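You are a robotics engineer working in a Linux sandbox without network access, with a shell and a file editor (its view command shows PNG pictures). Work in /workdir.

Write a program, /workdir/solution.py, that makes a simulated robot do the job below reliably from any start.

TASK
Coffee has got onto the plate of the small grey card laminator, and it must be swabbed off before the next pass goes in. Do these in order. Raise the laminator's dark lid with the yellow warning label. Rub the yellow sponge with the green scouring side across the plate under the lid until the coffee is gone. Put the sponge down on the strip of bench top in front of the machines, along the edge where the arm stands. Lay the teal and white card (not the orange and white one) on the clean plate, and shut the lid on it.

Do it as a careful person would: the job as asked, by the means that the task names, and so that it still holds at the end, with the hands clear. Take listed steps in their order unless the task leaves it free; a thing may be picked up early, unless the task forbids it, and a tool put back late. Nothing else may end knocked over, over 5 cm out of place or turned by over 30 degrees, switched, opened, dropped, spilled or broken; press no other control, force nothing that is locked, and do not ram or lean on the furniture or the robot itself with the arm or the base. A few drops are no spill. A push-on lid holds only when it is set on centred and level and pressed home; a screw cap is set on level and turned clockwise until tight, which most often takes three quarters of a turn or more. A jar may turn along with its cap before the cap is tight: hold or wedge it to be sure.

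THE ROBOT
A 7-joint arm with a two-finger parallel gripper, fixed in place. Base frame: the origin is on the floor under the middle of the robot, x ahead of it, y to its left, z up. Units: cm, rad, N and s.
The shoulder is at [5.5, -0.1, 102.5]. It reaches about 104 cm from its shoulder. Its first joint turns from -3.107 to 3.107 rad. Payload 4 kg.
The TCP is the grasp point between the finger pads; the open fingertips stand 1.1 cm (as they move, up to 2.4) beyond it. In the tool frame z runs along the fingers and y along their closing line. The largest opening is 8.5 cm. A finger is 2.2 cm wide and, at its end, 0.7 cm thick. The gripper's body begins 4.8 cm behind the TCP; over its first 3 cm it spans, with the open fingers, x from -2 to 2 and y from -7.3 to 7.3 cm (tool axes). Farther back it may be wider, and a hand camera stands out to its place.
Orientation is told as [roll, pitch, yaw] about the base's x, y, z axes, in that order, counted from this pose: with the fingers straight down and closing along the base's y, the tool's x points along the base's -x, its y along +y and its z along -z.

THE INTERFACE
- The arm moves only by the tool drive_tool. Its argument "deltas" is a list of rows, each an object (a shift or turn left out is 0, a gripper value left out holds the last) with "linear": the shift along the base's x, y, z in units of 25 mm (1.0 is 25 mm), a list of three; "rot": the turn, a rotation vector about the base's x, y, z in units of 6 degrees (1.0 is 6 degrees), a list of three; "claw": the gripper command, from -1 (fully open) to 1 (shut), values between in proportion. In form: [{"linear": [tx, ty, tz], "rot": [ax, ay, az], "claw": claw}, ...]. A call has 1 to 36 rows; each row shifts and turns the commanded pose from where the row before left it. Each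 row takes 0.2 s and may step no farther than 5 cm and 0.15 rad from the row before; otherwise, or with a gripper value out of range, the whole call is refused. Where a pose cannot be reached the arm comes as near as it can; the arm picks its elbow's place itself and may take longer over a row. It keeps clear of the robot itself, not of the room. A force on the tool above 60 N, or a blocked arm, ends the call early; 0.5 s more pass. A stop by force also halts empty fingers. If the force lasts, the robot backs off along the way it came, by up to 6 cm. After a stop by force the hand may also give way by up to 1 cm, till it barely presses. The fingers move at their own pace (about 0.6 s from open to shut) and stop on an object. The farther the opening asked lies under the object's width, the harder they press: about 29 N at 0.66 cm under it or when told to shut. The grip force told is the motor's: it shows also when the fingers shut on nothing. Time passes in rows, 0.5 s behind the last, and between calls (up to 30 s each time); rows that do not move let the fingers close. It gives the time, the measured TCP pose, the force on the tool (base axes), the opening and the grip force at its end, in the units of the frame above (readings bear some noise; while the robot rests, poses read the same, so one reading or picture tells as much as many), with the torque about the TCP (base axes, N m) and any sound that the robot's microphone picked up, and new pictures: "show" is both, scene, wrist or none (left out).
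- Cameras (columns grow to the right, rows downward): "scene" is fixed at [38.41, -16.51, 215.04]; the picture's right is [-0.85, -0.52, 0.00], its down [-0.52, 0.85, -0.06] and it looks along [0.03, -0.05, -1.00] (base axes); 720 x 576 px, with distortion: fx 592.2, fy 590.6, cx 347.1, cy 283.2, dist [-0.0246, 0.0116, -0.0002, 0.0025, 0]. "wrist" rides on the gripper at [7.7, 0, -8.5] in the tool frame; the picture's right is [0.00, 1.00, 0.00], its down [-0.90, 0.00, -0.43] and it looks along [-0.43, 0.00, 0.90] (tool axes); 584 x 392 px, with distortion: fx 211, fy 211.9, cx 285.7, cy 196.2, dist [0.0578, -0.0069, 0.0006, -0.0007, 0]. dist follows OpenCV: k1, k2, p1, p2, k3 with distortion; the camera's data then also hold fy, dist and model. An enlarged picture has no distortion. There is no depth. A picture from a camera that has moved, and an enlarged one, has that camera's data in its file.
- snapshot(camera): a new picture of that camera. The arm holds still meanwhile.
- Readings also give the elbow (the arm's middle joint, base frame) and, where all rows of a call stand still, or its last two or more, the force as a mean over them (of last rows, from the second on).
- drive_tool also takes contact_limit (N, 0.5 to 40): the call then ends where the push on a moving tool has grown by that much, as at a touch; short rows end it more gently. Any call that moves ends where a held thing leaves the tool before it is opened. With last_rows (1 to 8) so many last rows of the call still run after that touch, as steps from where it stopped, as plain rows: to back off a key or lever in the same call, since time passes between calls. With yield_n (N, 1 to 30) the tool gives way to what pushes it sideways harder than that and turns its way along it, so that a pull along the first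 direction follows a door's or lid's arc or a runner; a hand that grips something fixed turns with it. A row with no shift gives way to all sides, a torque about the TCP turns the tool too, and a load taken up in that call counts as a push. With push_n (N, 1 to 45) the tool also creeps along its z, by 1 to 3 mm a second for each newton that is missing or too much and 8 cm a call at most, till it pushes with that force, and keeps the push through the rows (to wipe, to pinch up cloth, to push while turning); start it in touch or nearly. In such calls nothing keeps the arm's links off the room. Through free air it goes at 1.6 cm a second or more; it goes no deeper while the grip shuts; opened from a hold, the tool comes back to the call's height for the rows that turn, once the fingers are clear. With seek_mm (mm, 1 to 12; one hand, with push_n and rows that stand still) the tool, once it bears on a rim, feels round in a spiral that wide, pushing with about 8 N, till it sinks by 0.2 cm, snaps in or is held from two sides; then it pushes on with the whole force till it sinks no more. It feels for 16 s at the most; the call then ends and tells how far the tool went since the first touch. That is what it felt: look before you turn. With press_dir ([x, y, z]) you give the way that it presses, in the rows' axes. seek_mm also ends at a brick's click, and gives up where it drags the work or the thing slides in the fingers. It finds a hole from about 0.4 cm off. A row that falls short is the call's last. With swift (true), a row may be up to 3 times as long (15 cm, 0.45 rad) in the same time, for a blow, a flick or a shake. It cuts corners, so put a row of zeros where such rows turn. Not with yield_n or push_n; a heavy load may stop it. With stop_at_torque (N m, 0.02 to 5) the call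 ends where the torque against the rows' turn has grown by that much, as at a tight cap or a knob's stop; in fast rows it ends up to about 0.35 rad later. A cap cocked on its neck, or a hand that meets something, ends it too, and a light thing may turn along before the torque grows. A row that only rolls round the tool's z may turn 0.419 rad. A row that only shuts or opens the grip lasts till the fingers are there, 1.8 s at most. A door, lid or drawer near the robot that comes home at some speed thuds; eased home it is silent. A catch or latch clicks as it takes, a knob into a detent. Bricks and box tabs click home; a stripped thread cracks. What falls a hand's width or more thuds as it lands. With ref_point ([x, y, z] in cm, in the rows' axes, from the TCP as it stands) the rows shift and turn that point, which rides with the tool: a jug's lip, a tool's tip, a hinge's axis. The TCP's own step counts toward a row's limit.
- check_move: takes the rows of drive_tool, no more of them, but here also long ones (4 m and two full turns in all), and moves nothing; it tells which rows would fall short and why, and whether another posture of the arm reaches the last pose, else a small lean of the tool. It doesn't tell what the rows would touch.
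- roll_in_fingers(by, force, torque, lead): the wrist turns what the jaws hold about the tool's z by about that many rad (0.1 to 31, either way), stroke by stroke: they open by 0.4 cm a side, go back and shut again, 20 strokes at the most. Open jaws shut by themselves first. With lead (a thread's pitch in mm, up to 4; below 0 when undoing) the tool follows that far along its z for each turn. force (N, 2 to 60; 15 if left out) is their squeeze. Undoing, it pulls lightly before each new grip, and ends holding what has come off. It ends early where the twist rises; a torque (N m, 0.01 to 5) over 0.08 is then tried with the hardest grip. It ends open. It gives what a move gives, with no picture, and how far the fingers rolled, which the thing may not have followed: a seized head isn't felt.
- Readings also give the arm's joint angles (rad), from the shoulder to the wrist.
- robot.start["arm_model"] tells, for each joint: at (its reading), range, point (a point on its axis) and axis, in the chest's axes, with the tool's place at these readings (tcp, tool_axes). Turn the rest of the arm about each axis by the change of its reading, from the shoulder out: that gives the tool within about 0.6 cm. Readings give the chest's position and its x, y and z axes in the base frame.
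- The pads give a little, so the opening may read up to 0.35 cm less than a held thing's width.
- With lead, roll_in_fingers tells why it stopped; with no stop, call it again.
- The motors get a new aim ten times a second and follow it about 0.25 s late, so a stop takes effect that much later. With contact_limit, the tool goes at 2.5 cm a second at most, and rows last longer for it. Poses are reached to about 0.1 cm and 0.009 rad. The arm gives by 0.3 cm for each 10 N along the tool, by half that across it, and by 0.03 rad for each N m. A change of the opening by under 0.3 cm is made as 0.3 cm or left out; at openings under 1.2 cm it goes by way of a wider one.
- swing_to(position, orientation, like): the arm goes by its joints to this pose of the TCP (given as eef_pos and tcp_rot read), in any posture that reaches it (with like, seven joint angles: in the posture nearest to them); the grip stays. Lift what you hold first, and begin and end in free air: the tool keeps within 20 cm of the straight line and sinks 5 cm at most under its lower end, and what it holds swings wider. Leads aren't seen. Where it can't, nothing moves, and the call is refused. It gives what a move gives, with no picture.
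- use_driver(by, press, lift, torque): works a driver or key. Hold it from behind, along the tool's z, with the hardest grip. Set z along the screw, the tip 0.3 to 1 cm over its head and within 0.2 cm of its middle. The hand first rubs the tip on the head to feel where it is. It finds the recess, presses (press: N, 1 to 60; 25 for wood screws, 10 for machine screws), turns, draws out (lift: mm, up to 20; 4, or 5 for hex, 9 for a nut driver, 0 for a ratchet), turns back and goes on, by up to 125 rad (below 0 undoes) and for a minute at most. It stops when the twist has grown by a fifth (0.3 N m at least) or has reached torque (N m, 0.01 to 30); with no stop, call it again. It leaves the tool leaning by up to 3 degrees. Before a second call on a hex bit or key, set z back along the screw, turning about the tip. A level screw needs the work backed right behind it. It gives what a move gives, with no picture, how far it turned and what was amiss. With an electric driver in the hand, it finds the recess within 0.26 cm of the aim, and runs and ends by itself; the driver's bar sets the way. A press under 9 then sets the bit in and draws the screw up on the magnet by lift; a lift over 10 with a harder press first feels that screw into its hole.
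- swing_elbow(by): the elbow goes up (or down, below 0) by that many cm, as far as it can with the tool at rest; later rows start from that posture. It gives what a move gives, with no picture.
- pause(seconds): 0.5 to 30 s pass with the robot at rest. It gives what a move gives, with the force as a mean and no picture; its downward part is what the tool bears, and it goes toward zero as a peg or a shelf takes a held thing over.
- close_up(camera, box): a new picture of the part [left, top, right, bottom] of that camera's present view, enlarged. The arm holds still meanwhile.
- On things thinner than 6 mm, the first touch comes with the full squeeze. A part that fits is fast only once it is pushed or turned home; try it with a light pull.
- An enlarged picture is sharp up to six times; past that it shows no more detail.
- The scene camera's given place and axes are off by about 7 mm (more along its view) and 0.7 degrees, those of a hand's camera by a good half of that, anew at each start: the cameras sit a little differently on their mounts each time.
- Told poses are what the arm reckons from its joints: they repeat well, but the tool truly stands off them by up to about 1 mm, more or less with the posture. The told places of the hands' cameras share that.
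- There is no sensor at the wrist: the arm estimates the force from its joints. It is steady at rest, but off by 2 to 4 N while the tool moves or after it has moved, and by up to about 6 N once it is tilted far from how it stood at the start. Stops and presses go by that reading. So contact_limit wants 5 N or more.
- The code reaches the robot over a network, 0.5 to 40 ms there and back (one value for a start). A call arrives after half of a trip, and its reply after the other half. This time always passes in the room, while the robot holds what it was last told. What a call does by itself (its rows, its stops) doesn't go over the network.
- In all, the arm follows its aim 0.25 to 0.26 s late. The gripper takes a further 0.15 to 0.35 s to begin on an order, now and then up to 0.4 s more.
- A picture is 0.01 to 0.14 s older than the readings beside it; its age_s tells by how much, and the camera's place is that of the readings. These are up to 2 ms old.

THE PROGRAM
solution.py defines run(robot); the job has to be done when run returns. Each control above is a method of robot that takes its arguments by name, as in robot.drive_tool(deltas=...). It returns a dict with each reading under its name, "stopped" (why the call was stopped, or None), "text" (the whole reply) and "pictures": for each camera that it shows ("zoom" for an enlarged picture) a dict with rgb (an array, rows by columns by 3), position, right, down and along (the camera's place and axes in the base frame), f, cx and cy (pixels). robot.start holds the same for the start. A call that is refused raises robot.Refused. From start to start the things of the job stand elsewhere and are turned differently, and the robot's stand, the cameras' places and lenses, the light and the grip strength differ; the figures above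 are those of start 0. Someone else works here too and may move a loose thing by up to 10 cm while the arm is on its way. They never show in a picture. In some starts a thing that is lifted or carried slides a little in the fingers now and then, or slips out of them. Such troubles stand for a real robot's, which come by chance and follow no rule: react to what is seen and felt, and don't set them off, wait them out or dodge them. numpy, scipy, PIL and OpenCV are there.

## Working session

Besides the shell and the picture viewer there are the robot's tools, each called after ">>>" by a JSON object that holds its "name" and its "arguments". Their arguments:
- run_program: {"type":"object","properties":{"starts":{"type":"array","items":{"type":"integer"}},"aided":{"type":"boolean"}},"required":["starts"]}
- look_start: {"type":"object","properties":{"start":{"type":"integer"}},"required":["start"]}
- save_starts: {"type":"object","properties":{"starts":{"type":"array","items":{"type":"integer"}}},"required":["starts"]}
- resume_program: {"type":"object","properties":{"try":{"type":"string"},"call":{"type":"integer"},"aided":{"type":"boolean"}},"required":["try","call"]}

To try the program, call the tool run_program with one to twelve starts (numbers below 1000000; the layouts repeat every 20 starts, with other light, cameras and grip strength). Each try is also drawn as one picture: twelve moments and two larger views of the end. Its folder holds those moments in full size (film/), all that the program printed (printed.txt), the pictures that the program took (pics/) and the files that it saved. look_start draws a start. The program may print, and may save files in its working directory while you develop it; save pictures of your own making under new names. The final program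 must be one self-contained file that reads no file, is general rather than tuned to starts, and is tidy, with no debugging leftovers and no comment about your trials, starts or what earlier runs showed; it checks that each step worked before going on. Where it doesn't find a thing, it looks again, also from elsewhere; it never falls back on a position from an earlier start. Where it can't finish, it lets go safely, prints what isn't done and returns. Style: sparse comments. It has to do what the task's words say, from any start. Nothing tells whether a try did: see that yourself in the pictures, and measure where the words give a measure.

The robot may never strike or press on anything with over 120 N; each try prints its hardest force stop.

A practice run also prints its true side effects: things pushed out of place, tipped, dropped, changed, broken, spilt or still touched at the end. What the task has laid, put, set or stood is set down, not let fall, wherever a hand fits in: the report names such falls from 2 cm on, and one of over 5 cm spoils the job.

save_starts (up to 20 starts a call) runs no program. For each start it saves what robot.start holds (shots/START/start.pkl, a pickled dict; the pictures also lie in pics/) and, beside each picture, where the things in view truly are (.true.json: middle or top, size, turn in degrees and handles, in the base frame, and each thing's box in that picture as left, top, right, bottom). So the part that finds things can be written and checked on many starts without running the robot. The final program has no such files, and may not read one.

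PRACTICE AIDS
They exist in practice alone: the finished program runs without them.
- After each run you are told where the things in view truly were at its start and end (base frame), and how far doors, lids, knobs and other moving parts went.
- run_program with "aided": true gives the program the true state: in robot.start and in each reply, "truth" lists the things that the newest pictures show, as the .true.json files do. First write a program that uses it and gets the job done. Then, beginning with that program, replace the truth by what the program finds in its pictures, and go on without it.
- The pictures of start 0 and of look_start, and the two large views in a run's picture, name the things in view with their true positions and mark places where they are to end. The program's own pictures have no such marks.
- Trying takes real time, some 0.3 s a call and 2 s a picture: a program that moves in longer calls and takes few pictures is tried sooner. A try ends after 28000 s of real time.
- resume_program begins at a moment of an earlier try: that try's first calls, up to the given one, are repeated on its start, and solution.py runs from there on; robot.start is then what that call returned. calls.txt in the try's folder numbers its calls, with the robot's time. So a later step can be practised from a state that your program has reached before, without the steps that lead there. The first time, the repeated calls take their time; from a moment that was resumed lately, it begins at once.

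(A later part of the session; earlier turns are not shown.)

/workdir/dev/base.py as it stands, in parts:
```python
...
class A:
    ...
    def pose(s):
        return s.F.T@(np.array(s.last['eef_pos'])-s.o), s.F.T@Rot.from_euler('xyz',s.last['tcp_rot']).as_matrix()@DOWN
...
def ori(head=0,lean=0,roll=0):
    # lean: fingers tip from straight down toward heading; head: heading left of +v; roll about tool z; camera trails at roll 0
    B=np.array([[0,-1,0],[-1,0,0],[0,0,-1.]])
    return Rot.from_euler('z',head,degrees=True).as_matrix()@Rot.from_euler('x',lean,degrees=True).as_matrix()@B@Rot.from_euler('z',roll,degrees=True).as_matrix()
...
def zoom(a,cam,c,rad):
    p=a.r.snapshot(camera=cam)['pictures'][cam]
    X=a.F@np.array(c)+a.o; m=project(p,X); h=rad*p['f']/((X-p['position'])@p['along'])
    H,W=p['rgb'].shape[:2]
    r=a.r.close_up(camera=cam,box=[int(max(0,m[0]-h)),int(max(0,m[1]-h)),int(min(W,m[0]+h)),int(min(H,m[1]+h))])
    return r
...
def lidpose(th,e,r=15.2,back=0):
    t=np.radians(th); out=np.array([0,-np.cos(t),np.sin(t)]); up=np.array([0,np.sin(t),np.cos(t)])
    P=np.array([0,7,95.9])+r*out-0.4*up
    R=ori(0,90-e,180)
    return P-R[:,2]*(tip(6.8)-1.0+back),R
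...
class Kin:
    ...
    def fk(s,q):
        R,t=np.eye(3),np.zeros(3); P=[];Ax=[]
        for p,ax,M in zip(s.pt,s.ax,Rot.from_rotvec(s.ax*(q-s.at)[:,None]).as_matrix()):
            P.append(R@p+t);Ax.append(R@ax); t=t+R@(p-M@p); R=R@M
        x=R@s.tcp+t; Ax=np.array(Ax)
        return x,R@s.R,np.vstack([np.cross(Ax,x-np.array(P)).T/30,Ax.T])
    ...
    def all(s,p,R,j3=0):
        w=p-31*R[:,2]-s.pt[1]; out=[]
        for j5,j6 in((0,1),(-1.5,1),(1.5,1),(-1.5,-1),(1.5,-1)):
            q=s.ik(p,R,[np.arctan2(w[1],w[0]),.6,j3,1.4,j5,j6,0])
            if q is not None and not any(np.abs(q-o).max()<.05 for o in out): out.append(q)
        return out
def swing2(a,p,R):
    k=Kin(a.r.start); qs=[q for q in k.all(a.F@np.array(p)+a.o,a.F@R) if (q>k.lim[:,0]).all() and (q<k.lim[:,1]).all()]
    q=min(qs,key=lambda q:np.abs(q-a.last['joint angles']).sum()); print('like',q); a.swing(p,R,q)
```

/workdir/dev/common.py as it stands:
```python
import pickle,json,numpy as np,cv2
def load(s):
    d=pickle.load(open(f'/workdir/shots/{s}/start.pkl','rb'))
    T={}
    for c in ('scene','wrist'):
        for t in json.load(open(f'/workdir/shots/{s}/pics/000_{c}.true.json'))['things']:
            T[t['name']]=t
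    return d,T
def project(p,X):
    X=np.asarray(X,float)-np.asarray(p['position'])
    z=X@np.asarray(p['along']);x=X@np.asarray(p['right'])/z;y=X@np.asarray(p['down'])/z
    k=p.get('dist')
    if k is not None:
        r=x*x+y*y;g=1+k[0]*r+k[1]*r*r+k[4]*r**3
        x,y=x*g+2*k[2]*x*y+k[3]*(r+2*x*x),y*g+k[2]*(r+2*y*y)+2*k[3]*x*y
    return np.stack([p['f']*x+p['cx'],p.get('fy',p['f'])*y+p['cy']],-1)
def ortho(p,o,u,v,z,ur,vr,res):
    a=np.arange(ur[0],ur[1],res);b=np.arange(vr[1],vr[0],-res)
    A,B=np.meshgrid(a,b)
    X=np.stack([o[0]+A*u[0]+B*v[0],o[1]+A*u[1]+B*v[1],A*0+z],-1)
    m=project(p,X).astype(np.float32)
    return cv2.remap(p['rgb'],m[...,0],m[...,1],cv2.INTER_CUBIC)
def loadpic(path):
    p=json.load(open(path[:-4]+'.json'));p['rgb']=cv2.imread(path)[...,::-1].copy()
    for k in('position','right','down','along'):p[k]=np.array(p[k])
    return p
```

View /workdir/pics/a.png

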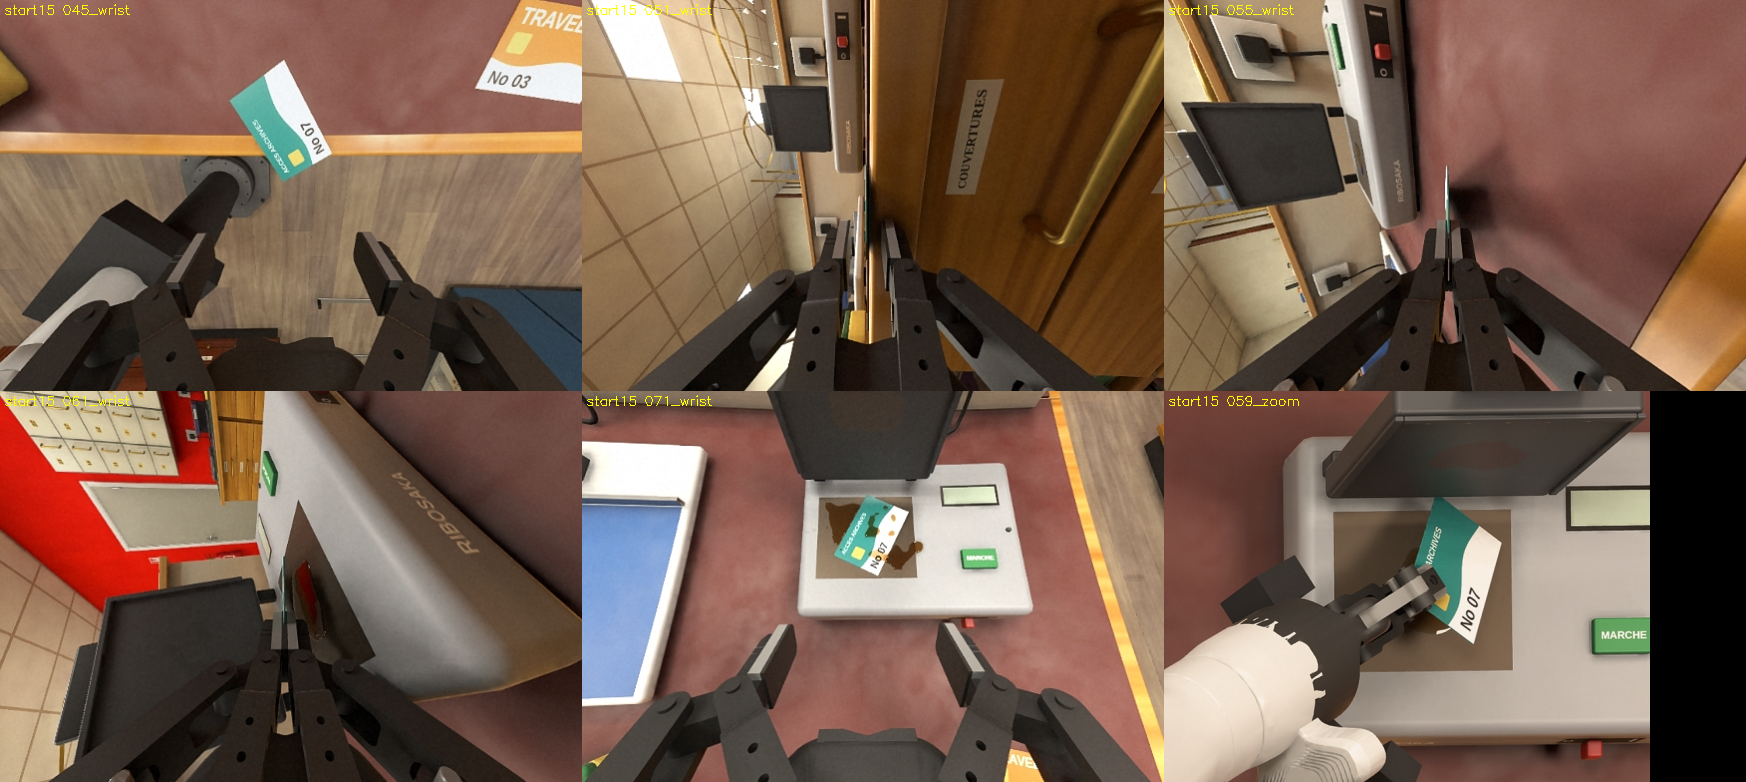

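```bash
cd /workdir/dev; cat > k1.py <<'E'
from base import *
from common import load
def setup(s):
    d,T=load(s); k=Kin(d); pl=T['laminator plate']
    return k,np.array(pl['top'][:2]+[0]),Rot.from_euler('z',pl['yaw'],degrees=True).as_matrix()
def follow(k,o,F,q,way):
    q=np.array(q,float); out=[];ends=[]
    for p,R in way:
        p=F@np.array(p,float)+o;R=F@R; x0,R0,_=k.fk(q); w=Rot.from_matrix(R@R0.T).as_rotvec()
        n=int(max(np.linalg.norm(p-x0)/1,np.linalg.norm(w)/.04))+1
        for i in range(1,n+1):
            pt=x0+(p-x0)*i/n;Rt=Rot.from_rotvec(w*i/n).as_matrix()@R0
            for _ in range(3):
                x,Q,J=k.fk(q); e=np.r_[(pt-x)/30,Rot.from_matrix(Rt@Q.T).as_rotvec()]
                q=q+J.T@np.linalg.solve(J@J.T+1e-4*np.eye(6),e)
            out.append(q)
        ends.append(q)
    return np.array(out),np.array(ends)
if __name__=='__main__':
    k,o,F=setup(15)
    way=[lidpose(0,15,back=5)]
    for t0,t1,e0 in((0,32,13),(32,64,8),(64,94,5)): way+=[lidpose(t0,e0,14.8),lidpose(t1,e0+t1-t0,14.8)]
    way+=[([0,-20,105],ori(0,30,180)),([-3.39,-19.66,95.31],ori(-71,0,180))]
    print(follow(k,o,F,[-1.9,0.56,0.02,1.94,-1.64,0.97,2.41],way)[1])
    print(follow(k,o,F,[-2.48,1.16,-0.05,2.12,-1.48,1.51,1.7],[([0,-24,92.5],ori(0,60,-90)),([-4,-16,98.5],ori(-58,60,-90)),([-2.8,-1.75,99],ori(-58,60,-90))])[1])
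    for name,way in dict(
      a=[([-3,-25,92.7],ori(0,63,-90)),([-3,-19,99.5],ori(0,63,-90)),([0,-4.5,99.5],ori(0,63,-90)),([-3,-2,98.5],ori(-58,63,-90))],
      b=[([-3,-25,92.7],ori(0,63,-90)),([-3,-19,101],ori(0,50,-90)),([0,-4.5,101],ori(0,50,-90)),([-3,-2,101],ori(-58,50,-90)),([-3,-2,98.5],ori(-58,63,-90))],
      c=[([-3,-25,92.7],ori(0,63,-90)),([-3,-19,102],ori(0,43,-90)),([0,-4.5,102],ori(0,43,-90)),([-3,-2,102],ori(-58,43,-90)),([-3,-2,98.5],ori(-58,63,-90))]).items():
      way=way+[([-6.5,-4,96],ori(-58,63,-90))]
      for s in(14,2,9,0):
        k,o,F=setup(s)
        for j3 in(-.4,0,.4):
            q=[q for q in k.all(F@[-3,-35.2,88]+o,F@ori(0,90,-90),j3) if q[5]>0][0]
            Q,E=follow(k,o,F,q,way)
            print(name,s,j3,E[-1],np.minimum(Q-k.lim[:,0],k.lim[:,1]-Q).min(0),np.abs(np.diff(Q,axis=0)).max().round(2))
E
python3 k1.py
```

```text
[[-1.9   0.75 -0.05  1.94 -1.9   1.09  2.72]
 [-1.82  0.84 -0.08  1.85 -2.    1.06  2.75]
 [-1.47  0.57  0.21  1.41 -0.97  0.83  1.39]
 [-1.84  0.74 -0.15  1.81 -2.    1.04  2.65]
 [-1.45  0.6   0.17  1.22 -0.95  0.85  1.25]
 [-1.79  0.73 -0.24  1.65 -2.02  0.91  2.56]
 [-1.41  0.72  0.15  1.02 -0.97  0.81  1.18]
 [-1.51  0.41  0.31  1.47 -0.65  1.06  1.25]
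 [-1.09  0.72  0.69  1.24 -0.44  1.33 -0.26]]
[[-2.04  0.65 -0.03  2.03 -1.6   0.95  1.03]
 [-0.73  0.47  0.49  2.14 -4.13  0.49  1.96]
 [-0.68  0.71  0.56  1.66 -4.86  0.34  2.62]]
a 14 -0.4 [ 0.09  0.62  0.42  2.04 -4.21  0.59  1.93] [ 0.94  1.01  2.44  0.35 -1.2   0.89  1.  ] 0.15
a 14 0 [ 0.34  0.72  0.8   2.05 -4.02  0.38  1.63] [ 1.25  1.08  2.2   0.34 -0.97  0.52  1.37] 0.1
a 14 0.4 [ 0.5   0.86  1.1   2.05 -3.44  0.23  0.95] [ 1.56  1.04  1.96  0.33 -0.38  0.14  1.36] 0.08
a 2 -0.4 [-0.61  0.9   0.91  1.73 -3.56  0.15  1.17] [ 0.39  1.01  2.14  0.67 -0.5   0.84  1.73] 0.17
a 2 0 [-0.58  0.92  0.97  1.73 -3.3   0.14  0.89] [ 0.67  1.07  2.09  0.66 -0.25  0.5   1.68] 0.1
a 2 0.4 [-0.55  0.96  1.04  1.73 -2.91  0.14  0.45] [0.94 1.03 2.02 0.65 0.15 0.15 1.7 ] 0.06
a 9 -0.4 [-0.45  1.02  1.07  1.61 -3.55 -0.03  0.99] [ 0.49  1.02  1.98  0.53 -0.49  0.88  1.53] 0.19
a 9 0 [-0.45  1.02  1.06  1.61 -3.3  -0.03  0.75] [ 0.79  1.08  1.99  0.52 -0.24  0.51  1.53] 0.1
a 9 0.4 [-0.46  1.01  1.04  1.61 -2.88 -0.03  0.34] [1.08 1.04 2.01 0.51 0.18 0.15 1.59] 0.06
a 0 -0.4 [-0.31  0.93  1.07  1.83 -4.17  0.08  1.62] [ 0.34  1.01  1.93  0.34 -1.11  0.91  1.39] 0.17
a 0 0 [-0.29  0.96  1.11  1.83 -3.78  0.05  1.21] [ 0.65  1.08  1.94  0.33 -0.72  0.51  1.37] 0.1
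a 0 0.4 [-0.28  0.98  1.14  1.83 -3.24  0.04  0.66] [ 0.97  1.03  1.91  0.32 -0.19  0.12  1.37] 0.07
b 14 -0.4 [ 0.23  0.66  0.63  2.04 -0.99 -0.47 -1.35] [0.94 1.01 1.74 0.35 1.63 0.89 1.54] 0.17
b 14 0 [ 0.22  0.66  0.62  2.04 -1.   -0.48 -1.33] [1.25 1.08 1.73 0.34 1.53 0.52 1.43] 0.19
b 14 0.4 [ 0.21  0.65  0.6   2.04 -1.01 -0.49 -1.32] [1.56 1.04 1.71 0.33 1.43 0.14 1.36] 0.22
b 2 -0.4 [-0.68  0.84  0.77  1.73 -0.82 -0.21 -1.49] [0.39 1.01 1.99 0.67 1.64 0.84 1.48] 0.1
b 2 0 [-0.73  0.81  0.68  1.73 -0.95 -0.26 -1.33] [0.67 1.07 1.91 0.66 1.47 0.5  1.57] 0.12
b 2 0.4 [-0.83  0.77  0.51  1.72 -1.07 -0.36 -1.13] [0.94 1.03 1.76 0.65 1.32 0.15 1.68] 0.33
b 9 -0.4 [-0.44  1.03  1.09  1.61 -0.81  0.04 -1.76] [0.49 1.02 1.9  0.53 1.42 0.88 1.28] 0.09
b 9 0 [-0.44  1.04  1.11  1.61 -0.96  0.05 -1.61] [0.79 1.08 1.81 0.52 1.31 0.51 1.36] 0.09
b 9 0.4 [-0.42  1.07  1.16  1.61 -1.25  0.09 -1.36] [1.08 1.04 1.67 0.51 1.2  0.15 1.45] 0.09
b 0 -0.4 [-0.31  0.94  1.07  1.83 -0.96 -0.08 -1.6 ] [0.34 1.01 1.78 0.34 1.4  0.91 1.4 ] 0.11
b 0 0 [-0.31  0.93  1.06  1.83 -1.05 -0.09 -1.5 ] [0.65 1.08 1.74 0.33 1.35 0.51 1.37] 0.1
b 0 0.4 [-0.34  0.9   1.    1.83 -1.2  -0.14 -1.32] [0.97 1.03 1.66 0.32 1.29 0.12 1.37] 0.13
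c 14 -0.4 [ 0.47  0.83  1.04  2.05 -0.47 -0.25 -2.  ] [0.94 1.01 2.01 0.35 1.63 0.89 1.05] 0.1
c 14 0 [ 0.42  0.78  0.95  2.05 -0.68 -0.3  -1.75] [1.25 1.08 1.93 0.34 1.53 0.52 1.3 ] 0.09
c 14 0.4 [ 0.26  0.67  0.67  2.04 -0.97 -0.45 -1.37] [1.56 1.04 1.71 0.33 1.46 0.14 1.36] 0.15
c 2 -0.4 [-0.63  0.88  0.88  1.73 -0.56 -0.16 -1.81] [0.39 1.01 2.15 0.67 1.64 0.84 1.24] 0.08
c 2 0 [-0.68  0.84  0.78  1.73 -0.8  -0.21 -1.52] [0.67 1.07 1.99 0.66 1.47 0.5  1.42] 0.09
c 2 0.4 [-0.84  0.77  0.5   1.72 -1.07 -0.36 -1.13] [0.94 1.03 1.74 0.65 1.32 0.15 1.57] 0.33
c 9 -0.4 [-0.45  1.02  1.07  1.61 -0.51  0.04 -2.05] [0.49 1.02 1.98 0.53 1.42 0.88 1.  ] 0.11
c 9 0 [-0.44  1.03  1.09  1.61 -0.76  0.04 -1.81] [0.79 1.08 1.93 0.52 1.31 0.51 1.24] 0.09
c 9 0.4 [-0.43  1.06  1.14  1.61 -1.2   0.08 -1.4 ] [1.08 1.04 1.69 0.51 1.2  0.15 1.38] 0.09
c 0 -0.4 [-0.29  0.97  1.12  1.83 -0.47 -0.05 -2.1 ] [0.34 1.01 1.93 0.34 1.4  0.91 0.95] 0.12
c 0 0 [-0.29  0.96  1.1   1.83 -0.71 -0.06 -1.85] [0.65 1.08 1.91 0.33 1.35 0.51 1.2 ] 0.1
c 0 0.4 [-0.33  0.91  1.03  1.83 -1.14 -0.11 -1.4 ] [0.97 1.03 1.68 0.32 1.29 0.12 1.37] 0.11
```

```bash
cd /workdir; cat dev/base.py - > solution.py <<'E'
def vp(t,d,h,l):
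    R=ori(h,l,180); return np.array(t)-R@(d*np.array([-.18,0,.984])+[7.7,0,-8.5]),R
def run(robot):
    a=A(robot); a.log=lambda *x:None
    import io,contextlib
    for t,d,h,l in(([5,0,95],30,-25,45),([5,0,95],19,-65,45),([5,0,95],19,-30,42),([4,0,95],18,5,52),([2,0,98],22,0,72),([-8,-24,88],30,-10,30),([-2,-29,88],20,0,10)):
        with contextlib.redirect_stdout(io.StringIO()):
            try: swing2(a,*vp(t,d,h,l))
            except Exception as e: err=e; continue
        robot.snapshot(camera='wrist')
E
```

```text
(no output)
```

>>> {"name": "run_program", "arguments": {"starts": [8,12,14,11], "aided": true}}

```text
start 8: the program ran to its end; ended at 27 s after 13 calls; force stops 0; side effects: none; picture: runs/007_start8/film.png
truly, at the start (base frame, cm): card laminator hot lid middle [68.1, -43.0, 94.9], turned to -0.0 degrees (shut 0.0, open 95.0); sponge middle [45.9, -35.5, 89.6]; binding bench front top [42.5, 50.0, 88.0], turned -90.0 degrees; archive pass middle [45.8, -51.4, 88.0], turned 161.0 degrees; laminator plate top [68.0, -43.0, 93.5], turned -90.0 degrees; staple cartridge middle [41.5, -5.0, 88.9], turned -88.0 degrees; electric stapler staple key middle [72.0, 7.0, 100.8], slid to -0.0 (shut 0.0, open 0.2); cancelling perforator lever middle [69.3, 31.0, 122.0], turned to -0.0 degrees (shut 0.0, open 52.0); electric stapler middle [67.0, -4.0, 94.2], turned -90.0 degrees
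truly, at the end (base frame, cm): card laminator hot lid middle [68.1, -43.0, 94.9], turned to -0.0 degrees (shut 0.0, open 95.0); sponge middle [45.9, -35.5, 89.6]; binding bench front top [42.5, 50.0, 88.0], turned -90.0 degrees; archive pass middle [45.8, -51.4, 88.0], turned 161.0 degrees; laminator plate top [68.0, -43.0, 93.5], turned -90.0 degrees; shelf card middle [42.5, -60.0, 88.0], turned -99.0 degrees; card laminator start key middle [65.0, -55.2, 93.8], slid to -0.0 (shut 0.0, open 0.2); card laminator middle [68.5, -48.0, 91.8], turned -90.0 degrees; staple cartridge middle [41.5, -5.0, 88.9], turned -88.0 degrees
truly, parts that move: card laminator hot lid turns from 0 (shut) to 95 (open) degrees: -0 at the start, -0 to -0 on the way, -0 at the end; electric stapler staple key slides from 0 (shut) to 2 (open) mm: -0 at the start, -0 to -0 on the way, -0 at the end; cancelling perforator lever turns from 0 (shut) to 52 (open) degrees: -0 at the start, -0 to -0 on the way, -0 at the end; card laminator power switch slides from 0 (shut) to 12 (open) mm: 0 at the start, 0 to 0 on the way, 0 at the end; card laminator start key slides from 0 (shut) to 2 (open) mm: -0 at the start, -0 to -0 on the way, -0 at the end; cover drawer slides from 0 (shut) to 343 (open) mm: 0 at the start, 0 to 0 on the way, 0 at the end; electric stapler magazine cover turns from 0 (shut) to 95 (open) degrees: -0 at the start, -0 to -0 on the way, -0 at the end; pencil drawer slides from 0 (shut) to 343 (open) mm: 0 at the start, 0 to 0 on the way, 0 at the end

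start 12: the program ran to its end; ended at 30 s after 14 calls; force stops 0; side effects: none; picture: runs/007_start12/film.png
truly, at the start (base frame, cm): card laminator hot lid middle [63.1, -43.0, 94.9], turned to -0.0 degrees (shut 0.0, open 95.0); sponge middle [33.6, -13.8, 89.6]; binding bench front top [37.5, 50.0, 88.0], turned -90.0 degrees; archive pass middle [32.8, -42.7, 88.0], turned -97.0 degrees; laminator plate top [63.0, -43.0, 93.5], turned -90.0 degrees
truly, at the end (base frame, cm): card laminator hot lid middle [63.1, -43.0, 94.9], turned to -0.0 degrees (shut 0.0, open 95.0); sponge middle [33.6, -13.8, 89.6]; binding bench front top [37.5, 50.0, 88.0], turned -90.0 degrees; archive pass middle [32.8, -42.7, 88.0], turned -97.0 degrees; laminator plate top [63.0, -43.0, 93.5], turned -90.0 degrees; shelf card middle [37.5, -60.0, 88.0], turned -99.0 degrees; card laminator power switch middle [53.3, -54.4, 91.0], slid to 0.0 (shut 0.0, open 1.2); card laminator start key middle [60.0, -55.2, 93.8], slid to -0.0 (shut 0.0, open 0.2); card laminator middle [63.5, -48.0, 91.8], turned -90.0 degrees; staple cartridge middle [36.5, -5.0, 88.9], turned -88.0 degrees
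truly, parts that move: card laminator hot lid turns from 0 (shut) to 95 (open) degrees: -0 at the start, -0 to -0 on the way, -0 at the end; card laminator power switch slides from 0 (shut) to 12 (open) mm: 0 at the start, 0 to 0 on the way, 0 at the end; card laminator start key slides from 0 (shut) to 2 (open) mm: -0 at the start, -0 to -0 on the way, -0 at the end; cover drawer slides from 0 (shut) to 343 (open) mm: 0 at the start, 0 to 0 on the way, 0 at the end; electric stapler magazine cover turns from 0 (shut) to 95 (open) degrees: -0 at the start, -0 to -0 on the way, -0 at the end; pencil drawer slides from 0 (shut) to 343 (open) mm: 0 at the start, 0 to 0 on the way, 0 at the end

start 14: the program ran to its end; ended at 30 s after 14 calls; force stops 0; side effects: none; picture: runs/007_start14/film.png
truly, at the start (base frame, cm): card laminator hot lid middle [63.1, -38.0, 94.9], turned to -0.0 degrees (shut 0.0, open 95.0); sponge middle [40.4, -30.3, 89.6]; binding bench front top [37.5, 55.0, 88.0], turned -90.0 degrees; archive pass middle [39.8, -44.6, 88.0], turned -77.0 degrees; laminator plate top [63.0, -38.0, 93.5], turned -90.0 degrees; staple cartridge middle [36.5, 0.0, 88.9], turned -88.0 degrees; electric stapler staple key middle [67.0, 12.0, 100.8], slid to -0.0 (shut 0.0, open 0.2); electric stapler middle [62.0, 1.0, 94.2], turned -90.0 degrees
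truly, at the end (base frame, cm): card laminator hot lid middle [63.1, -38.0, 94.9], turned to -0.0 degrees (shut 0.0, open 95.0); sponge middle [40.4, -30.3, 89.6]; binding bench front top [37.5, 55.0, 88.0], turned -90.0 degrees; archive pass middle [39.8, -44.6, 88.0], turned -77.0 degrees; laminator plate top [63.0, -38.0, 93.5], turned -90.0 degrees; shelf card middle [37.5, -55.0, 88.0], turned -99.0 degrees; card laminator power switch middle [53.4, -49.4, 91.0], slid to 0.0 (shut 0.0, open 1.2); cover drawer middle [49.2, -40.1, 74.0], slid to 0.0 (shut 0.0, open 34.3); card laminator start key middle [60.0, -50.2, 93.8], slid to -0.0 (shut 0.0, open 0.2); card laminator middle [63.5, -43.0, 91.8], turned -90.0 degrees; staple cartridge middle [36.5, 0.0, 88.9], turned -88.0 degrees; pencil drawer middle [49.2, -40.1, 59.5], slid to 0.0 (shut 0.0, open 34.3)
truly, parts that move: card laminator hot lid turns from 0 (shut) to 95 (open) degrees: -0 at the start, -0 to -0 on the way, -0 at the end; electric stapler staple key slides from 0 (shut) to 2 (open) mm: -0 at the start, -0 to -0 on the way, -0 at the end; card laminator power switch slides from 0 (shut) to 12 (open) mm: 0 at the start, 0 to 0 on the way, 0 at the end; card laminator start key slides from 0 (shut) to 2 (open) mm: -0 at the start, -0 to -0 on the way, -0 at the end; cover drawer slides from 0 (shut) to 343 (open) mm: 0 at the start, 0 to 0 on the way, 0 at the end; electric stapler magazine cover turns from 0 (shut) to 95 (open) degrees: -0 at the start, -0 to -0 on the way, -0 at the end; pencil drawer slides from 0 (shut) to 343 (open) mm: 0 at the start, 0 to 0 on the way, 0 at the end

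start 11: the program ran to its end; ended at 35 s after 14 calls; force stops 0; side effects: none; picture: runs/007_start11/film.png
truly, at the start (base frame, cm): card laminator hot lid middle [24.8, -78.6, 94.9], turned to -0.0 degrees (shut 0.0, open 95.0); sponge middle [21.8, -48.7, 89.6]; binding bench front top [72.5, 5.3, 88.0], turned -135.0 degrees; archive pass middle [-0.8, -65.5, 88.0], turned -50.0 degrees; laminator plate top [24.7, -78.5, 93.5], turned -135.0 degrees; staple cartridge middle [32.9, -32.9, 88.9], turned -133.0 degrees
truly, at the end (base frame, cm): card laminator hot lid middle [24.8, -78.6, 94.9], turned to -0.0 degrees (shut 0.0, open 95.0); sponge middle [21.8, -48.7, 89.6]; binding bench front top [72.5, 5.3, 88.0], turned -135.0 degrees; archive pass middle [-0.8, -65.5, 88.0], turned -50.0 degrees; laminator plate top [24.7, -78.5, 93.5], turned -135.0 degrees; shelf card middle [-5.3, -72.5, 88.0], turned -144.0 degrees; card laminator power switch middle [9.9, -79.7, 91.0], slid to 0.0 (shut 0.0, open 1.2); cover drawer middle [13.5, -70.2, 74.0], slid to 0.0 (shut 0.0, open 34.3); card laminator start key middle [14.0, -85.0, 93.8], slid to -0.0 (shut 0.0, open 0.2); card laminator middle [21.6, -82.4, 91.8], turned -135.0 degrees; staple cartridge middle [32.9, -32.9, 88.9], turned -133.0 degrees
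truly, parts that move: card laminator hot lid turns from 0 (shut) to 95 (open) degrees: -0 at the start, -0 to -0 on the way, -0 at the end; card laminator power switch slides from 0 (shut) to 12 (open) mm: 0 at the start, 0 to 0 on the way, 0 at the end; card laminator start key slides from 0 (shut) to 2 (open) mm: -0 at the start, -0 to -0 on the way, -0 at the end; cover drawer slides from 0 (shut) to 343 (open) mm: 0 at the start, 0 to 0 on the way, 0 at the end; electric stapler magazine cover turns from 0 (shut) to 95 (open) degrees: -0 at the start, -0 to -0 on the way, -0 at the end; pencil drawer slides from 0 (shut) to 343 (open) mm: 0 at the start, 0 to 0 on the way, 0 at the end
```

```bash
cd /workdir; mkdir -p src; cat > src/1_head.py <<'E'
"""Raise the laminator's lid, swab its plate, lay the teal card on it and shut the lid.

Work is done in the laminator's frame: the origin is on the bench top under the middle of
the plate, x runs along the hinge toward the keys, y away from the bench's front edge, z up.
Lengths are in cm, angles in degrees, joint angles in rad. A pose is (position, axes).
"""
from collections import namedtuple
from itertools import product

import cv2
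import numpy as np
from scipy import ndimage
from scipy.optimize import least_squares, minimize
from scipy.spatial.transform import Rotation

USUAL_BENCH_HEIGHT = 88.0
EDGING = 1.5
STRIP_DEPTH = 13.0
PLATE, PLATE_Z = (11.0, 10.0), 5.5
HOUSING = ((-8.0, -9.5, 0.0), (18.0, 10.0, 6.0))
LID_SHUT = ((-6.6, -9.0, 0.0), (6.6, 8.0, 8.2))
LID_RAISED = ((-6.6, 4.6, 0.0), (6.6, 9.0, 24.0))
HINGE = np.array([0.0, 7.0, 7.9])
TAB_RADIUS, TAB_DROP, TAB_WIDTH = 14.9, 0.4, 7.0
LID_OPEN = 93.0
LABEL = np.array([0.0, 0.1, 7.93])
KEY = np.array([12.2, -3.0, 5.75])
DISPLAY = np.array([12.0, 5.0, 5.5])
SPONGE = (9.0, 6.0, 3.2)
CARD, CARD_THICKNESS = (8.56, 5.4), 0.08
CARD_RADIUS = np.hypot(*CARD) / 2
CARD_DIAGONAL = np.degrees(np.arctan2(CARD[1], CARD[0]))

FULLY_OPEN = 8.5
HALF_FINGER = 1.1
HAND_CAMERA = np.array([7.7, 0.0, -8.5])
TOOL_DOWN = np.diag([-1.0, 1.0, -1.0])
UP = np.array([0.0, 0.0, 1.0])

Rect = namedtuple("Rect", "centre yaw size score")


class Unfinished(Exception):
    """A step could not be done."""


def turn(axis, degrees):
    return Rotation.from_euler(axis, degrees, degrees=True).as_matrix()


def fold(degrees, about=0.0):
    """The same line direction, within a quarter turn of `about`."""
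    return (degrees - about + 90) % 180 - 90 + about


def hand(heading, lean, on_side=False):
    """Tool axes with the fingers leaning from straight down toward `heading` (0 is +y).

    They close level, camera on top; `on_side`, one finger lies under the other.
    """
    upright = np.array([[0.0, 1, 0], [1, 0, 0], [0, 0, -1]])
    return turn("z", heading) @ turn("x", lean) @ upright @ turn("z", 90 * on_side)


def fingertip(opening):
    """How far the fingertips stand beyond the TCP; their links swing on an arc."""
    return np.sqrt(5.7 ** 2 - (opening / 2 - 0.55) ** 2) - 3.3


def shifted(pose, by):
    return pose[0] + by, pose[1]


def backed(pose, distance):
    return shifted(pose, -distance * pose[1][:, 2])


def between(start, end, step, angle):
    """Poses from just after `start` to `end`, at most `step` cm and `angle` rad apart."""
    shift = end[0] - start[0]
    spin = Rotation.from_matrix(end[1] @ start[1].T).as_rotvec()
    count = int(max(np.linalg.norm(shift) / step, np.linalg.norm(spin) / angle)) + 1
    return [(start[0] + shift * t, Rotation.from_rotvec(spin * t).as_matrix() @ start[1])
            for t in np.arange(1, count + 1) / count]


def hand_parts(opening):
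    """Corner points, in the tool frame, of convex pieces that enclose the gripper."""
    half, tip = opening / 2, fingertip(opening)
    parts = [list(product((-3.8, 3.8), (-4.3, 4.3), (-7.5, -14))) +
             list(product((-2.2, 2.2), (-3.5, 3.5), (-4.8,)))]
    for side in (-1, 1):
        root = list(product((-1.4, 1.4), (side * half, side * (half + 1.5)), (tip - 3.4,)))
        parts.append(root + list(product((-1.1, 1.1), (side * half, side * (half + 0.8)), (tip,))))
        parts.append(root + list(product((-2, 2), (side * half, side * (half + 3.2)), (tip - 5.4,))) +
                     list(product((-2, 2), (0, side * (6.3 + half / 4)), (-7.8,))))
    return [np.array(part, float) for part in parts]


class Frame:
    """A level frame that stands in the robot's base frame."""

    def __init__(self, origin=(0.0, 0.0, USUAL_BENCH_HEIGHT), yaw=0.0):
        self.origin, self.yaw, self.axes = np.array(origin, float), yaw, turn("z", yaw)

    def moved(self, shift, yaw):
        return Frame(self.origin + self.axes @ shift, self.yaw + yaw)

    def to_base(self, pose):
        return self.origin + self.axes @ pose[0], self.axes @ pose[1]

    def from_base(self, pose):
        return self.axes.T @ (pose[0] - self.origin), self.axes.T @ pose[1]


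E
cat > src/2_vision.py <<'E'
class View:
    """A picture with its camera's pose in a frame; `mount` corrects the told pose."""

    def __init__(self, picture, frame, mount=np.zeros(6), opening=None):
        self.picture, self.opening = picture, opening
        axes = np.column_stack([picture[name] for name in ("right", "down", "along")])
        told = np.asarray(picture["position"], float)
        self.position, self.axes = frame.from_base(
            (told + axes @ mount[:3], axes @ Rotation.from_rotvec(mount[3:]).as_matrix()))

    def pixels(self, local):
        picture = self.picture
        depth = np.maximum(local[..., 2], 1e-3)
        x, y = np.clip(local[..., 0] / depth, -2, 2), np.clip(local[..., 1] / depth, -2, 2)
        k1, k2, p1, p2, k3 = picture.get("dist", np.zeros(5))
        r = x * x + y * y
        gain = 1 + r * (k1 + r * (k2 + r * k3))
        column = x * gain + 2 * p1 * x * y + p2 * (r + 2 * x * x)
        row = y * gain + p1 * (r + 2 * y * y) + 2 * p2 * x * y
        return np.stack([picture["cx"] + picture["f"] * column,
                         picture["cy"] + picture.get("fy", picture["f"]) * row], -1)

    def project(self, points):
        return self.pixels((points - self.position) @ self.axes)

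    def unhidden(self):
        """Mask of the pixels that the gripper does not cover."""
        mask = np.ones(self.picture["rgb"].shape[:2], np.uint8)
        if self.opening is not None:
            camera_axes = np.array([[0, -0.902, -0.431], [1, 0, 0], [0, -0.431, 0.902]])
            for part in hand_parts(self.opening):
                local = (part - HAND_CAMERA) @ camera_axes
                outline = self.pixels(local[local[:, 2] > 1]).astype(np.int32)
                cv2.fillConvexPoly(mask, cv2.convexHull(outline), 0)
            mask = cv2.erode(mask, np.ones((13, 13), np.uint8))
        return mask


class Patch:
    """A level rectangle about `centre`, redrawn from a view as if seen from straight above."""

    def __init__(self, view, centre, half_x, half_y, cell):
        self.cell = cell
        self.corner = np.asarray(centre, float) - (half_x, half_y, 0)
        self.x, self.y = np.meshgrid(self.corner[0] + np.arange(0, 2 * half_x, cell),
                                     self.corner[1] + np.arange(0, 2 * half_y, cell))
        points = np.stack([self.x, self.y, np.full_like(self.x, self.corner[2])], -1)
        source = view.project(points).astype(np.float32)
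        self.seen = cv2.remap(view.unhidden(), source, None, cv2.INTER_NEAREST) > 0
        self.rgb = 1 + cv2.remap(view.picture["rgb"].astype(np.float32), source, None,
                                 cv2.INTER_LINEAR, borderMode=cv2.BORDER_REPLICATE)
        self.red, self.green, self.blue = np.moveaxis(self.rgb, -1, 0)

    def point(self, column, row):
        return self.corner + (column * self.cell, row * self.cell, 0)

    def smooth(self, field, length):
        return cv2.GaussianBlur(field.astype(np.float32), (0, 0), length / self.cell)

    def covered_by(self, rect, grow=0.0):
        cos, sin = np.cos(np.radians(rect.yaw)), np.sin(np.radians(rect.yaw))
        x, y = self.x - rect.centre[0], self.y - rect.centre[1]
        return ((abs(cos * x + sin * y) <= rect.size[0] / 2 + grow) &
                (abs(cos * y - sin * x) <= rect.size[1] / 2 + grow))

    def blobs(self, mask, least_area):
        """Rectangles round the mask's blobs, largest first; the score is the area."""
        outlines, _ = cv2.findContours((mask & self.seen).astype(np.uint8), cv2.RETR_LIST,
                                       cv2.CHAIN_APPROX_SIMPLE)
        found = []
        for outline in outlines:
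            hull = cv2.convexHull(outline)
            moments = cv2.moments(hull)
            area = moments["m00"] * self.cell ** 2
            if area >= least_area:
                _, size, yaw = cv2.minAreaRect(hull)
                centre = self.point(moments["m10"] / moments["m00"], moments["m01"] / moments["m00"])
                found.append(Rect(centre, fold(yaw + 90 * (size[0] < size[1])),
                                  (max(size) * self.cell, min(size) * self.cell), area))
        return sorted(found, key=lambda rect: -rect.score)

    def match(self, field, size, yaws=range(0, 180, 6)):
        """The rectangle of this size with `field` near 1 just inside it and near 0 just outside."""
        field = np.where(self.seen, np.clip(field, 0, 1) - 0.5, 0).astype(np.float32)
        reach = int((np.hypot(*size) / 2 + 0.8) / self.cell)
        y, x = np.mgrid[-reach:reach + 1, -reach:reach + 1] * self.cell
        starts = []
        for yaw in yaws:
            cos, sin = np.cos(np.radians(yaw)), np.sin(np.radians(yaw))
            out = np.maximum(abs(cos * x + sin * y) - size[0] / 2, abs(cos * y - sin * x) - size[1] / 2)
            inside, around = out < 0, (out >= 0) & (out < 0.6)
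            kernel = inside / inside.sum() - 0.5 * around / around.sum()
            _, peak, _, place = cv2.minMaxLoc(cv2.filter2D(field, -1, kernel, borderType=cv2.BORDER_CONSTANT))
            starts.append((peak, *self.point(*place)[:2], yaw))

        along = np.linspace(-0.88, 0.88, 24)
        normals = np.repeat([(1, 0), (-1, 0), (0, 1), (0, -1)], len(along), axis=0)
        rim = (normals + abs(normals[:, ::-1]) * np.tile(along, 4)[:, None]) * size / 2
        soft = self.smooth(field, 0.12)

        def contrast(fit, gap):
            points = np.vstack([rim - gap * normals, rim + gap * normals]) @ turn("z", fit[2])[:2, :2].T
            cells = (points + fit[:2] - self.corner[:2]) / self.cell
            values = ndimage.map_coordinates(soft, cells.T[::-1], order=1)
            return values[:len(rim)].mean() - values[len(rim):].mean()

        start = np.array(max(starts)[1:])
        simplex = start + np.vstack([np.zeros(3), np.diag([0.15, 0.15, 2.5])])
        fit = minimize(lambda fit: -contrast(fit, 0.12), start, method="Nelder-Mead",
                       options={"initial_simplex": simplex, "xatol": 0.01, "fatol": 1e-4}).x
        return Rect(np.array([fit[0], fit[1], self.corner[2]]), fold(fit[2]), size, contrast(fit, 0.4))

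    def yellowness(self):
        return (np.minimum(self.red, self.green) - self.blue) / self.rgb.max(-1)

    def greenness(self):
        return (self.green - np.maximum(self.red, self.blue)) / (self.green + 10)

    def tealness(self):
        return (np.minimum(self.green, 1.25 * self.blue) - np.maximum(self.red, 0.85 * self.blue)) / (self.green + 20)

    def bare_bench(self):
        red, green, blue = np.moveaxis(self.smooth(self.rgb, 0.2), -1, 0)
        return self.seen & (red > 1.17 * green) & (abs(green - blue) < 0.42 * (red - blue))


def find_laminator(picture, opening=None):
    """Rough frame of the shut laminator: a yellow bar on dark grey with a green key beside it."""
    bench = Frame()
    view = View(picture, bench, opening=opening)
    wide = Patch(view, LABEL[2] * UP, 110, 110, 0.25)
    best, best_score = None, 0.0
    for level in (0.15, 0.25, 0.35):
        for bar in wide.blobs((wide.yellowness() > level) & (wide.green > 0.72 * wide.red), 4):
            if not (5.5 < bar.size[0] < 8.6 and bar.size[1] < 3):
                continue
            for yaw in (bar.yaw, bar.yaw + 180):
                frame = bench.moved(bar.centre - turn("z", yaw) @ LABEL, yaw)
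                near = View(picture, frame, opening=opening)
                lid, keys = Patch(near, LABEL, 5, 5, 0.2), Patch(near, KEY, 5, 5, 0.1)
                ground = np.median(lid.rgb, axis=(0, 1))
                green = keys.blobs(keys.greenness() > 0.1, 3)
                if not green or green[0].score > 16 or np.ptp(ground) > 0.35 * ground.max():
                    continue
                score = 2.5 - np.linalg.norm(green[0].centre - KEY)
                if score > best_score:
                    seen, known = green[0].centre - LABEL, KEY - LABEL
                    twist = np.degrees(np.arctan2(seen[1], seen[0]) - np.arctan2(known[1], known[0]))
                    best, best_score = frame.moved(np.zeros(3), twist), score
    return best


def find_landmarks(view, slack):
    """(known point, pixel) of the label, the key and the display, where wholly in view."""
    def dark(patch):
        return patch.green < 0.72 * ndimage.grey_closing(patch.smooth(patch.green, 0.05), int(1 / patch.cell))

    marks = ((LABEL, (7.0, 1.6), lambda patch: patch.smooth(patch.yellowness(), 0.05) > 0.25),
             (KEY, (3.7, 2.4), lambda patch: patch.smooth(patch.greenness(), 0.05) > 0.15),
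             (DISPLAY, (6.5, 2.7), dark))
    sightings = []
    for point, size, mask in marks:
        patch = Patch(view, point, size[0] / 2 + slack, size[1] / 2 + slack, 0.04)
        for blob in patch.blobs(mask(patch), 0.6 * size[0] * size[1]):
            if np.abs(np.subtract(blob.size, size)).max() < 0.8 and patch.seen[patch.covered_by(blob, 0.2)].all():
                sightings.append((point, view.project(blob.centre)))
                break
    return sightings


E
cat > dev/lib.py <<'E'
import glob,json,numpy as np,cv2
np.set_printoptions(suppress=True,precision=2,linewidth=170)
exec(''.join(open(f).read() for f in sorted(glob.glob('/workdir/src/*.py'))))
from common import load,loadpic
def trueframe(s):
    pl=load(s%20)[1]['laminator plate']; F=turn('z',pl['yaw']); o=F.T@np.array(pl['top'][:2]+[0])
    o=np.round((o-[3,3,0])/5)*5+[3,3,88]
    return Frame(F@o,pl['yaw'])
def save(ims,cols,name='a'):
    H=max(i.shape[0] for i in ims);W=max(i.shape[1] for i in ims)
    ims=[np.pad(np.clip(i,0,255).astype(np.uint8),((0,H-i.shape[0]),(0,W-i.shape[1]),(0,0))) for i in ims]
    ims+=[ims[0]*0]*(-len(ims)%cols)
    cv2.imwrite(f'/workdir/pics/{name}.png',np.vstack([np.hstack(ims[i:i+cols]) for i in range(0,len(ims),cols)])[...,::-1])
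E
cat > dev/t1.py <<'E'
from lib import *
import time
for s in range(20):
    d,T=load(s);tf=trueframe(s);t=time.time();f=find_laminator(d['pictures']['scene'])
    print(s,None if f is None else (tf.axes.T@(f.origin-tf.origin),round(float((f.yaw-tf.yaw+180)%360-180),1)),round(time.time()-t,2),np.abs(tf.origin[:2]-T['laminator plate']['top'][:2]).max().round(2))
obs=[];ims=[];S=(8,12,14,11)
for i,s in enumerate(S):
    for f in sorted(glob.glob(f'/workdir/runs/007_start{s}/pics/*wrist.png'))[1:]:
        p=loadpic(f);v=View(p,trueframe(s),opening=8.5);m=find_landmarks(v,2.5)
        im=p['rgb'].copy();im[cv2.morphologyEx(v.unhidden(),cv2.MORPH_GRADIENT,np.ones((2,2)))>0]=(0,255,255)
        for pt,px in m:
            k=[0,12.2,12].index(pt[0]);obs.append((i,p,k,px));cv2.circle(im,tuple(px.astype(int)),3,(255,0,255),-1)
        if s==11:ims.append(im)
        print(len(m),end=' ')
save(ims[:6],3)
TF=[trueframe(s) for s in S]
def res(x):
    return np.concatenate([View(p,TF[i],x[9+6*i:15+6*i]).project(x[3*k:3*k+3])-px for i,p,k,px in obs]+[x[9:]/np.tile([.3]*3+[.005]*3,4)*.4])
r=least_squares(res,np.r_[LABEL,KEY,DISPLAY,np.zeros(24)]);print();print(r.x[:9].reshape(3,3));print(r.x[9:].reshape(4,6)*[1,1,1,57,57,57]);print(np.sqrt((r.fun[:-24]**2).mean()),np.abs(r.fun).max())
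E
cd dev; python3 t1.py
```

```text
0 (array([1.27, 1.55, 0.  ]), 0.8) 0.27 0.05
1 (array([0.08, 2.15, 0.  ]), 0.6) 0.19 0.02
2 (array([ 2.57, -1.55,  0.  ]), 0.4) 0.2 0.02
3 (array([ 1.05, -0.32,  0.  ]), 0.7) 0.2 0.05
4 (array([-0.18,  1.72,  0.  ]), 0.6) 0.19 0.05
5 (array([ 2.2 , -0.22,  0.  ]), 0.9) 0.23 0.05
6 (array([ 1.76, -1.08,  0.  ]), 1.5) 0.2 0.0
7 (array([-0.5 , -0.03,  0.  ]), 1.1) 0.19 0.05
8 (array([ 0.22, -0.98,  0.  ]), 0.5) 0.21 0.0
9 (array([-0.44,  0.26,  0.  ]), 0.9) 0.17 0.05
10 (array([0.34, 0.43, 0.  ]), 0.7) 0.18 0.05
11 (array([-0.29, -1.96,  0.  ]), 0.3) 0.18 0.05
12 (array([-1.64, -1.1 ,  0.  ]), 0.2) 0.19 0.0
13 (array([-0.08,  0.32,  0.  ]), 0.7) 0.18 0.05
14 (array([-0.26, -0.98,  0.  ]), 0.4) 0.2 0.0
15 (array([ 0.9 , -0.05,  0.  ]), 1.1) 0.19 0.05
16 (array([0.35, 0.34, 0.  ]), 0.7) 0.25 0.05
17 (array([-0.33,  1.17,  0.  ]), 0.7) 0.19 0.02
18 (array([-2.66, -0.19,  0.  ]), 0.6) 0.2 0.02
19 (array([2.72, 0.31, 0.  ]), 1.0) 0.18 0.02
3 3 3 3 0 0 3 3 3 2 3 0 0 3 3 3 2 3 0 0 3 3 3 2 3 0 0 
[[-0.    0.02  7.94]
 [12.33 -3.    5.77]
 [12.53  5.2   5.39]]
[[-0.24  0.07  0.63 -0.31 -0.06  0.48]
 [ 0.11 -0.26  0.22  0.18  0.11 -0.34]
 [-0.21  0.25 -0.22 -0.31 -0.18  0.19]
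 [-0.12  0.1   0.12 -0.01  0.33 -0.04]]
0.7121073178505565 5.540073532357724
```

View /workdir/pics/a.png

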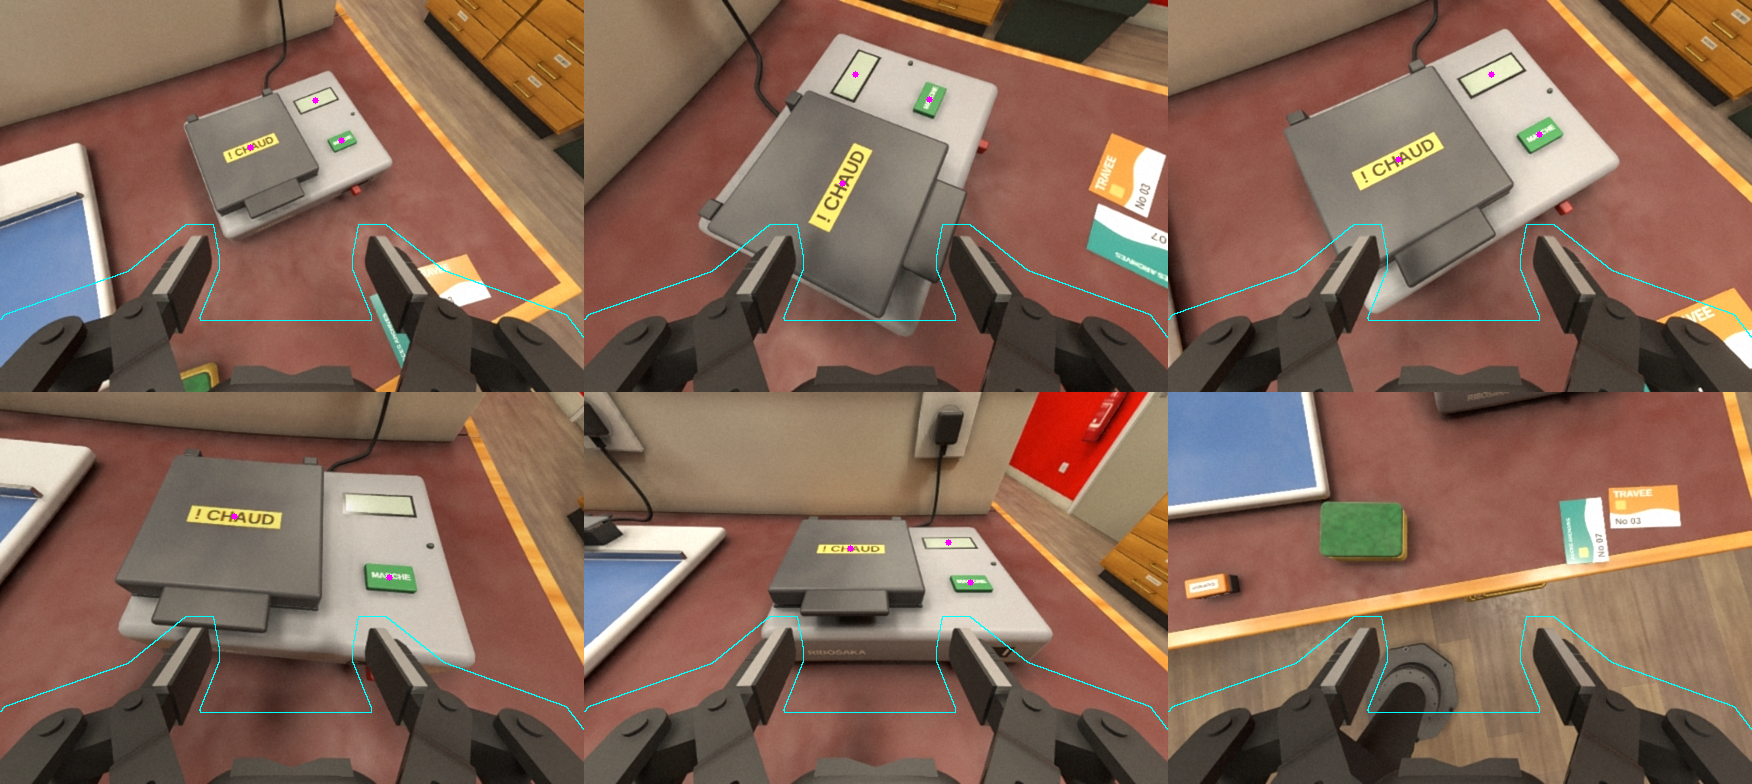

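```bash
cd /workdir/dev; sed -i 's/^for s in range(20):/for s in range(0):/; s/np.zeros(24)\])/np.zeros(24)],loss="cauchy",f_scale=.4,x_scale="jac")/; s/4)\*.4\]/4)*.15]/' t1.py; cat >> t1.py <<'E'
print(np.hypot(*r.fun[:-24].reshape(-1,2).T));print([o[2] for o in obs])
E
python3 t1.py
```

```text
3 3 3 3 0 0 3 3 3 2 3 0 0 3 3 3 2 3 0 0 3 3 3 2 3 0 0 
[[-0.02 -0.02  7.88]
 [12.34 -3.01  5.65]
 [12.34  5.09  5.39]]
[[-0.29  0.11  0.53 -0.44  0.    0.7 ]
 [ 0.13 -0.22  0.29  0.07  0.05 -0.57]
 [-0.16  0.25 -0.17 -0.5  -0.35  0.12]
 [-0.08  0.11  0.17 -0.17  0.21 -0.11]]
0.839424966290807 7.967006539438273
[0.16 0.28 0.24 1.77 0.69 0.45 0.32 0.25 7.97 0.3  0.49 0.64 0.32 0.27 0.11 0.31 0.21 0.21 0.33 0.73 0.87 1.19 0.25 1.25 0.27 0.37 0.26 0.15 0.04 0.34 0.14 0.1  0.13
 0.1  0.17 0.48 0.17 0.85 0.02 0.18 0.26 0.33 0.09 0.04 0.39 0.31 0.42 0.35 0.24 0.23 0.53 0.27 0.2  0.43]
[0, 1, 2, 0, 1, 2, 0, 1, 2, 0, 1, 2, 0, 1, 2, 0, 1, 2, 0, 1, 2, 0, 1, 0, 1, 2, 0, 1, 2, 0, 1, 2, 0, 1, 2, 0, 1, 0, 1, 2, 0, 1, 2, 0, 1, 2, 0, 1, 2, 0, 1, 0, 1, 2]
```

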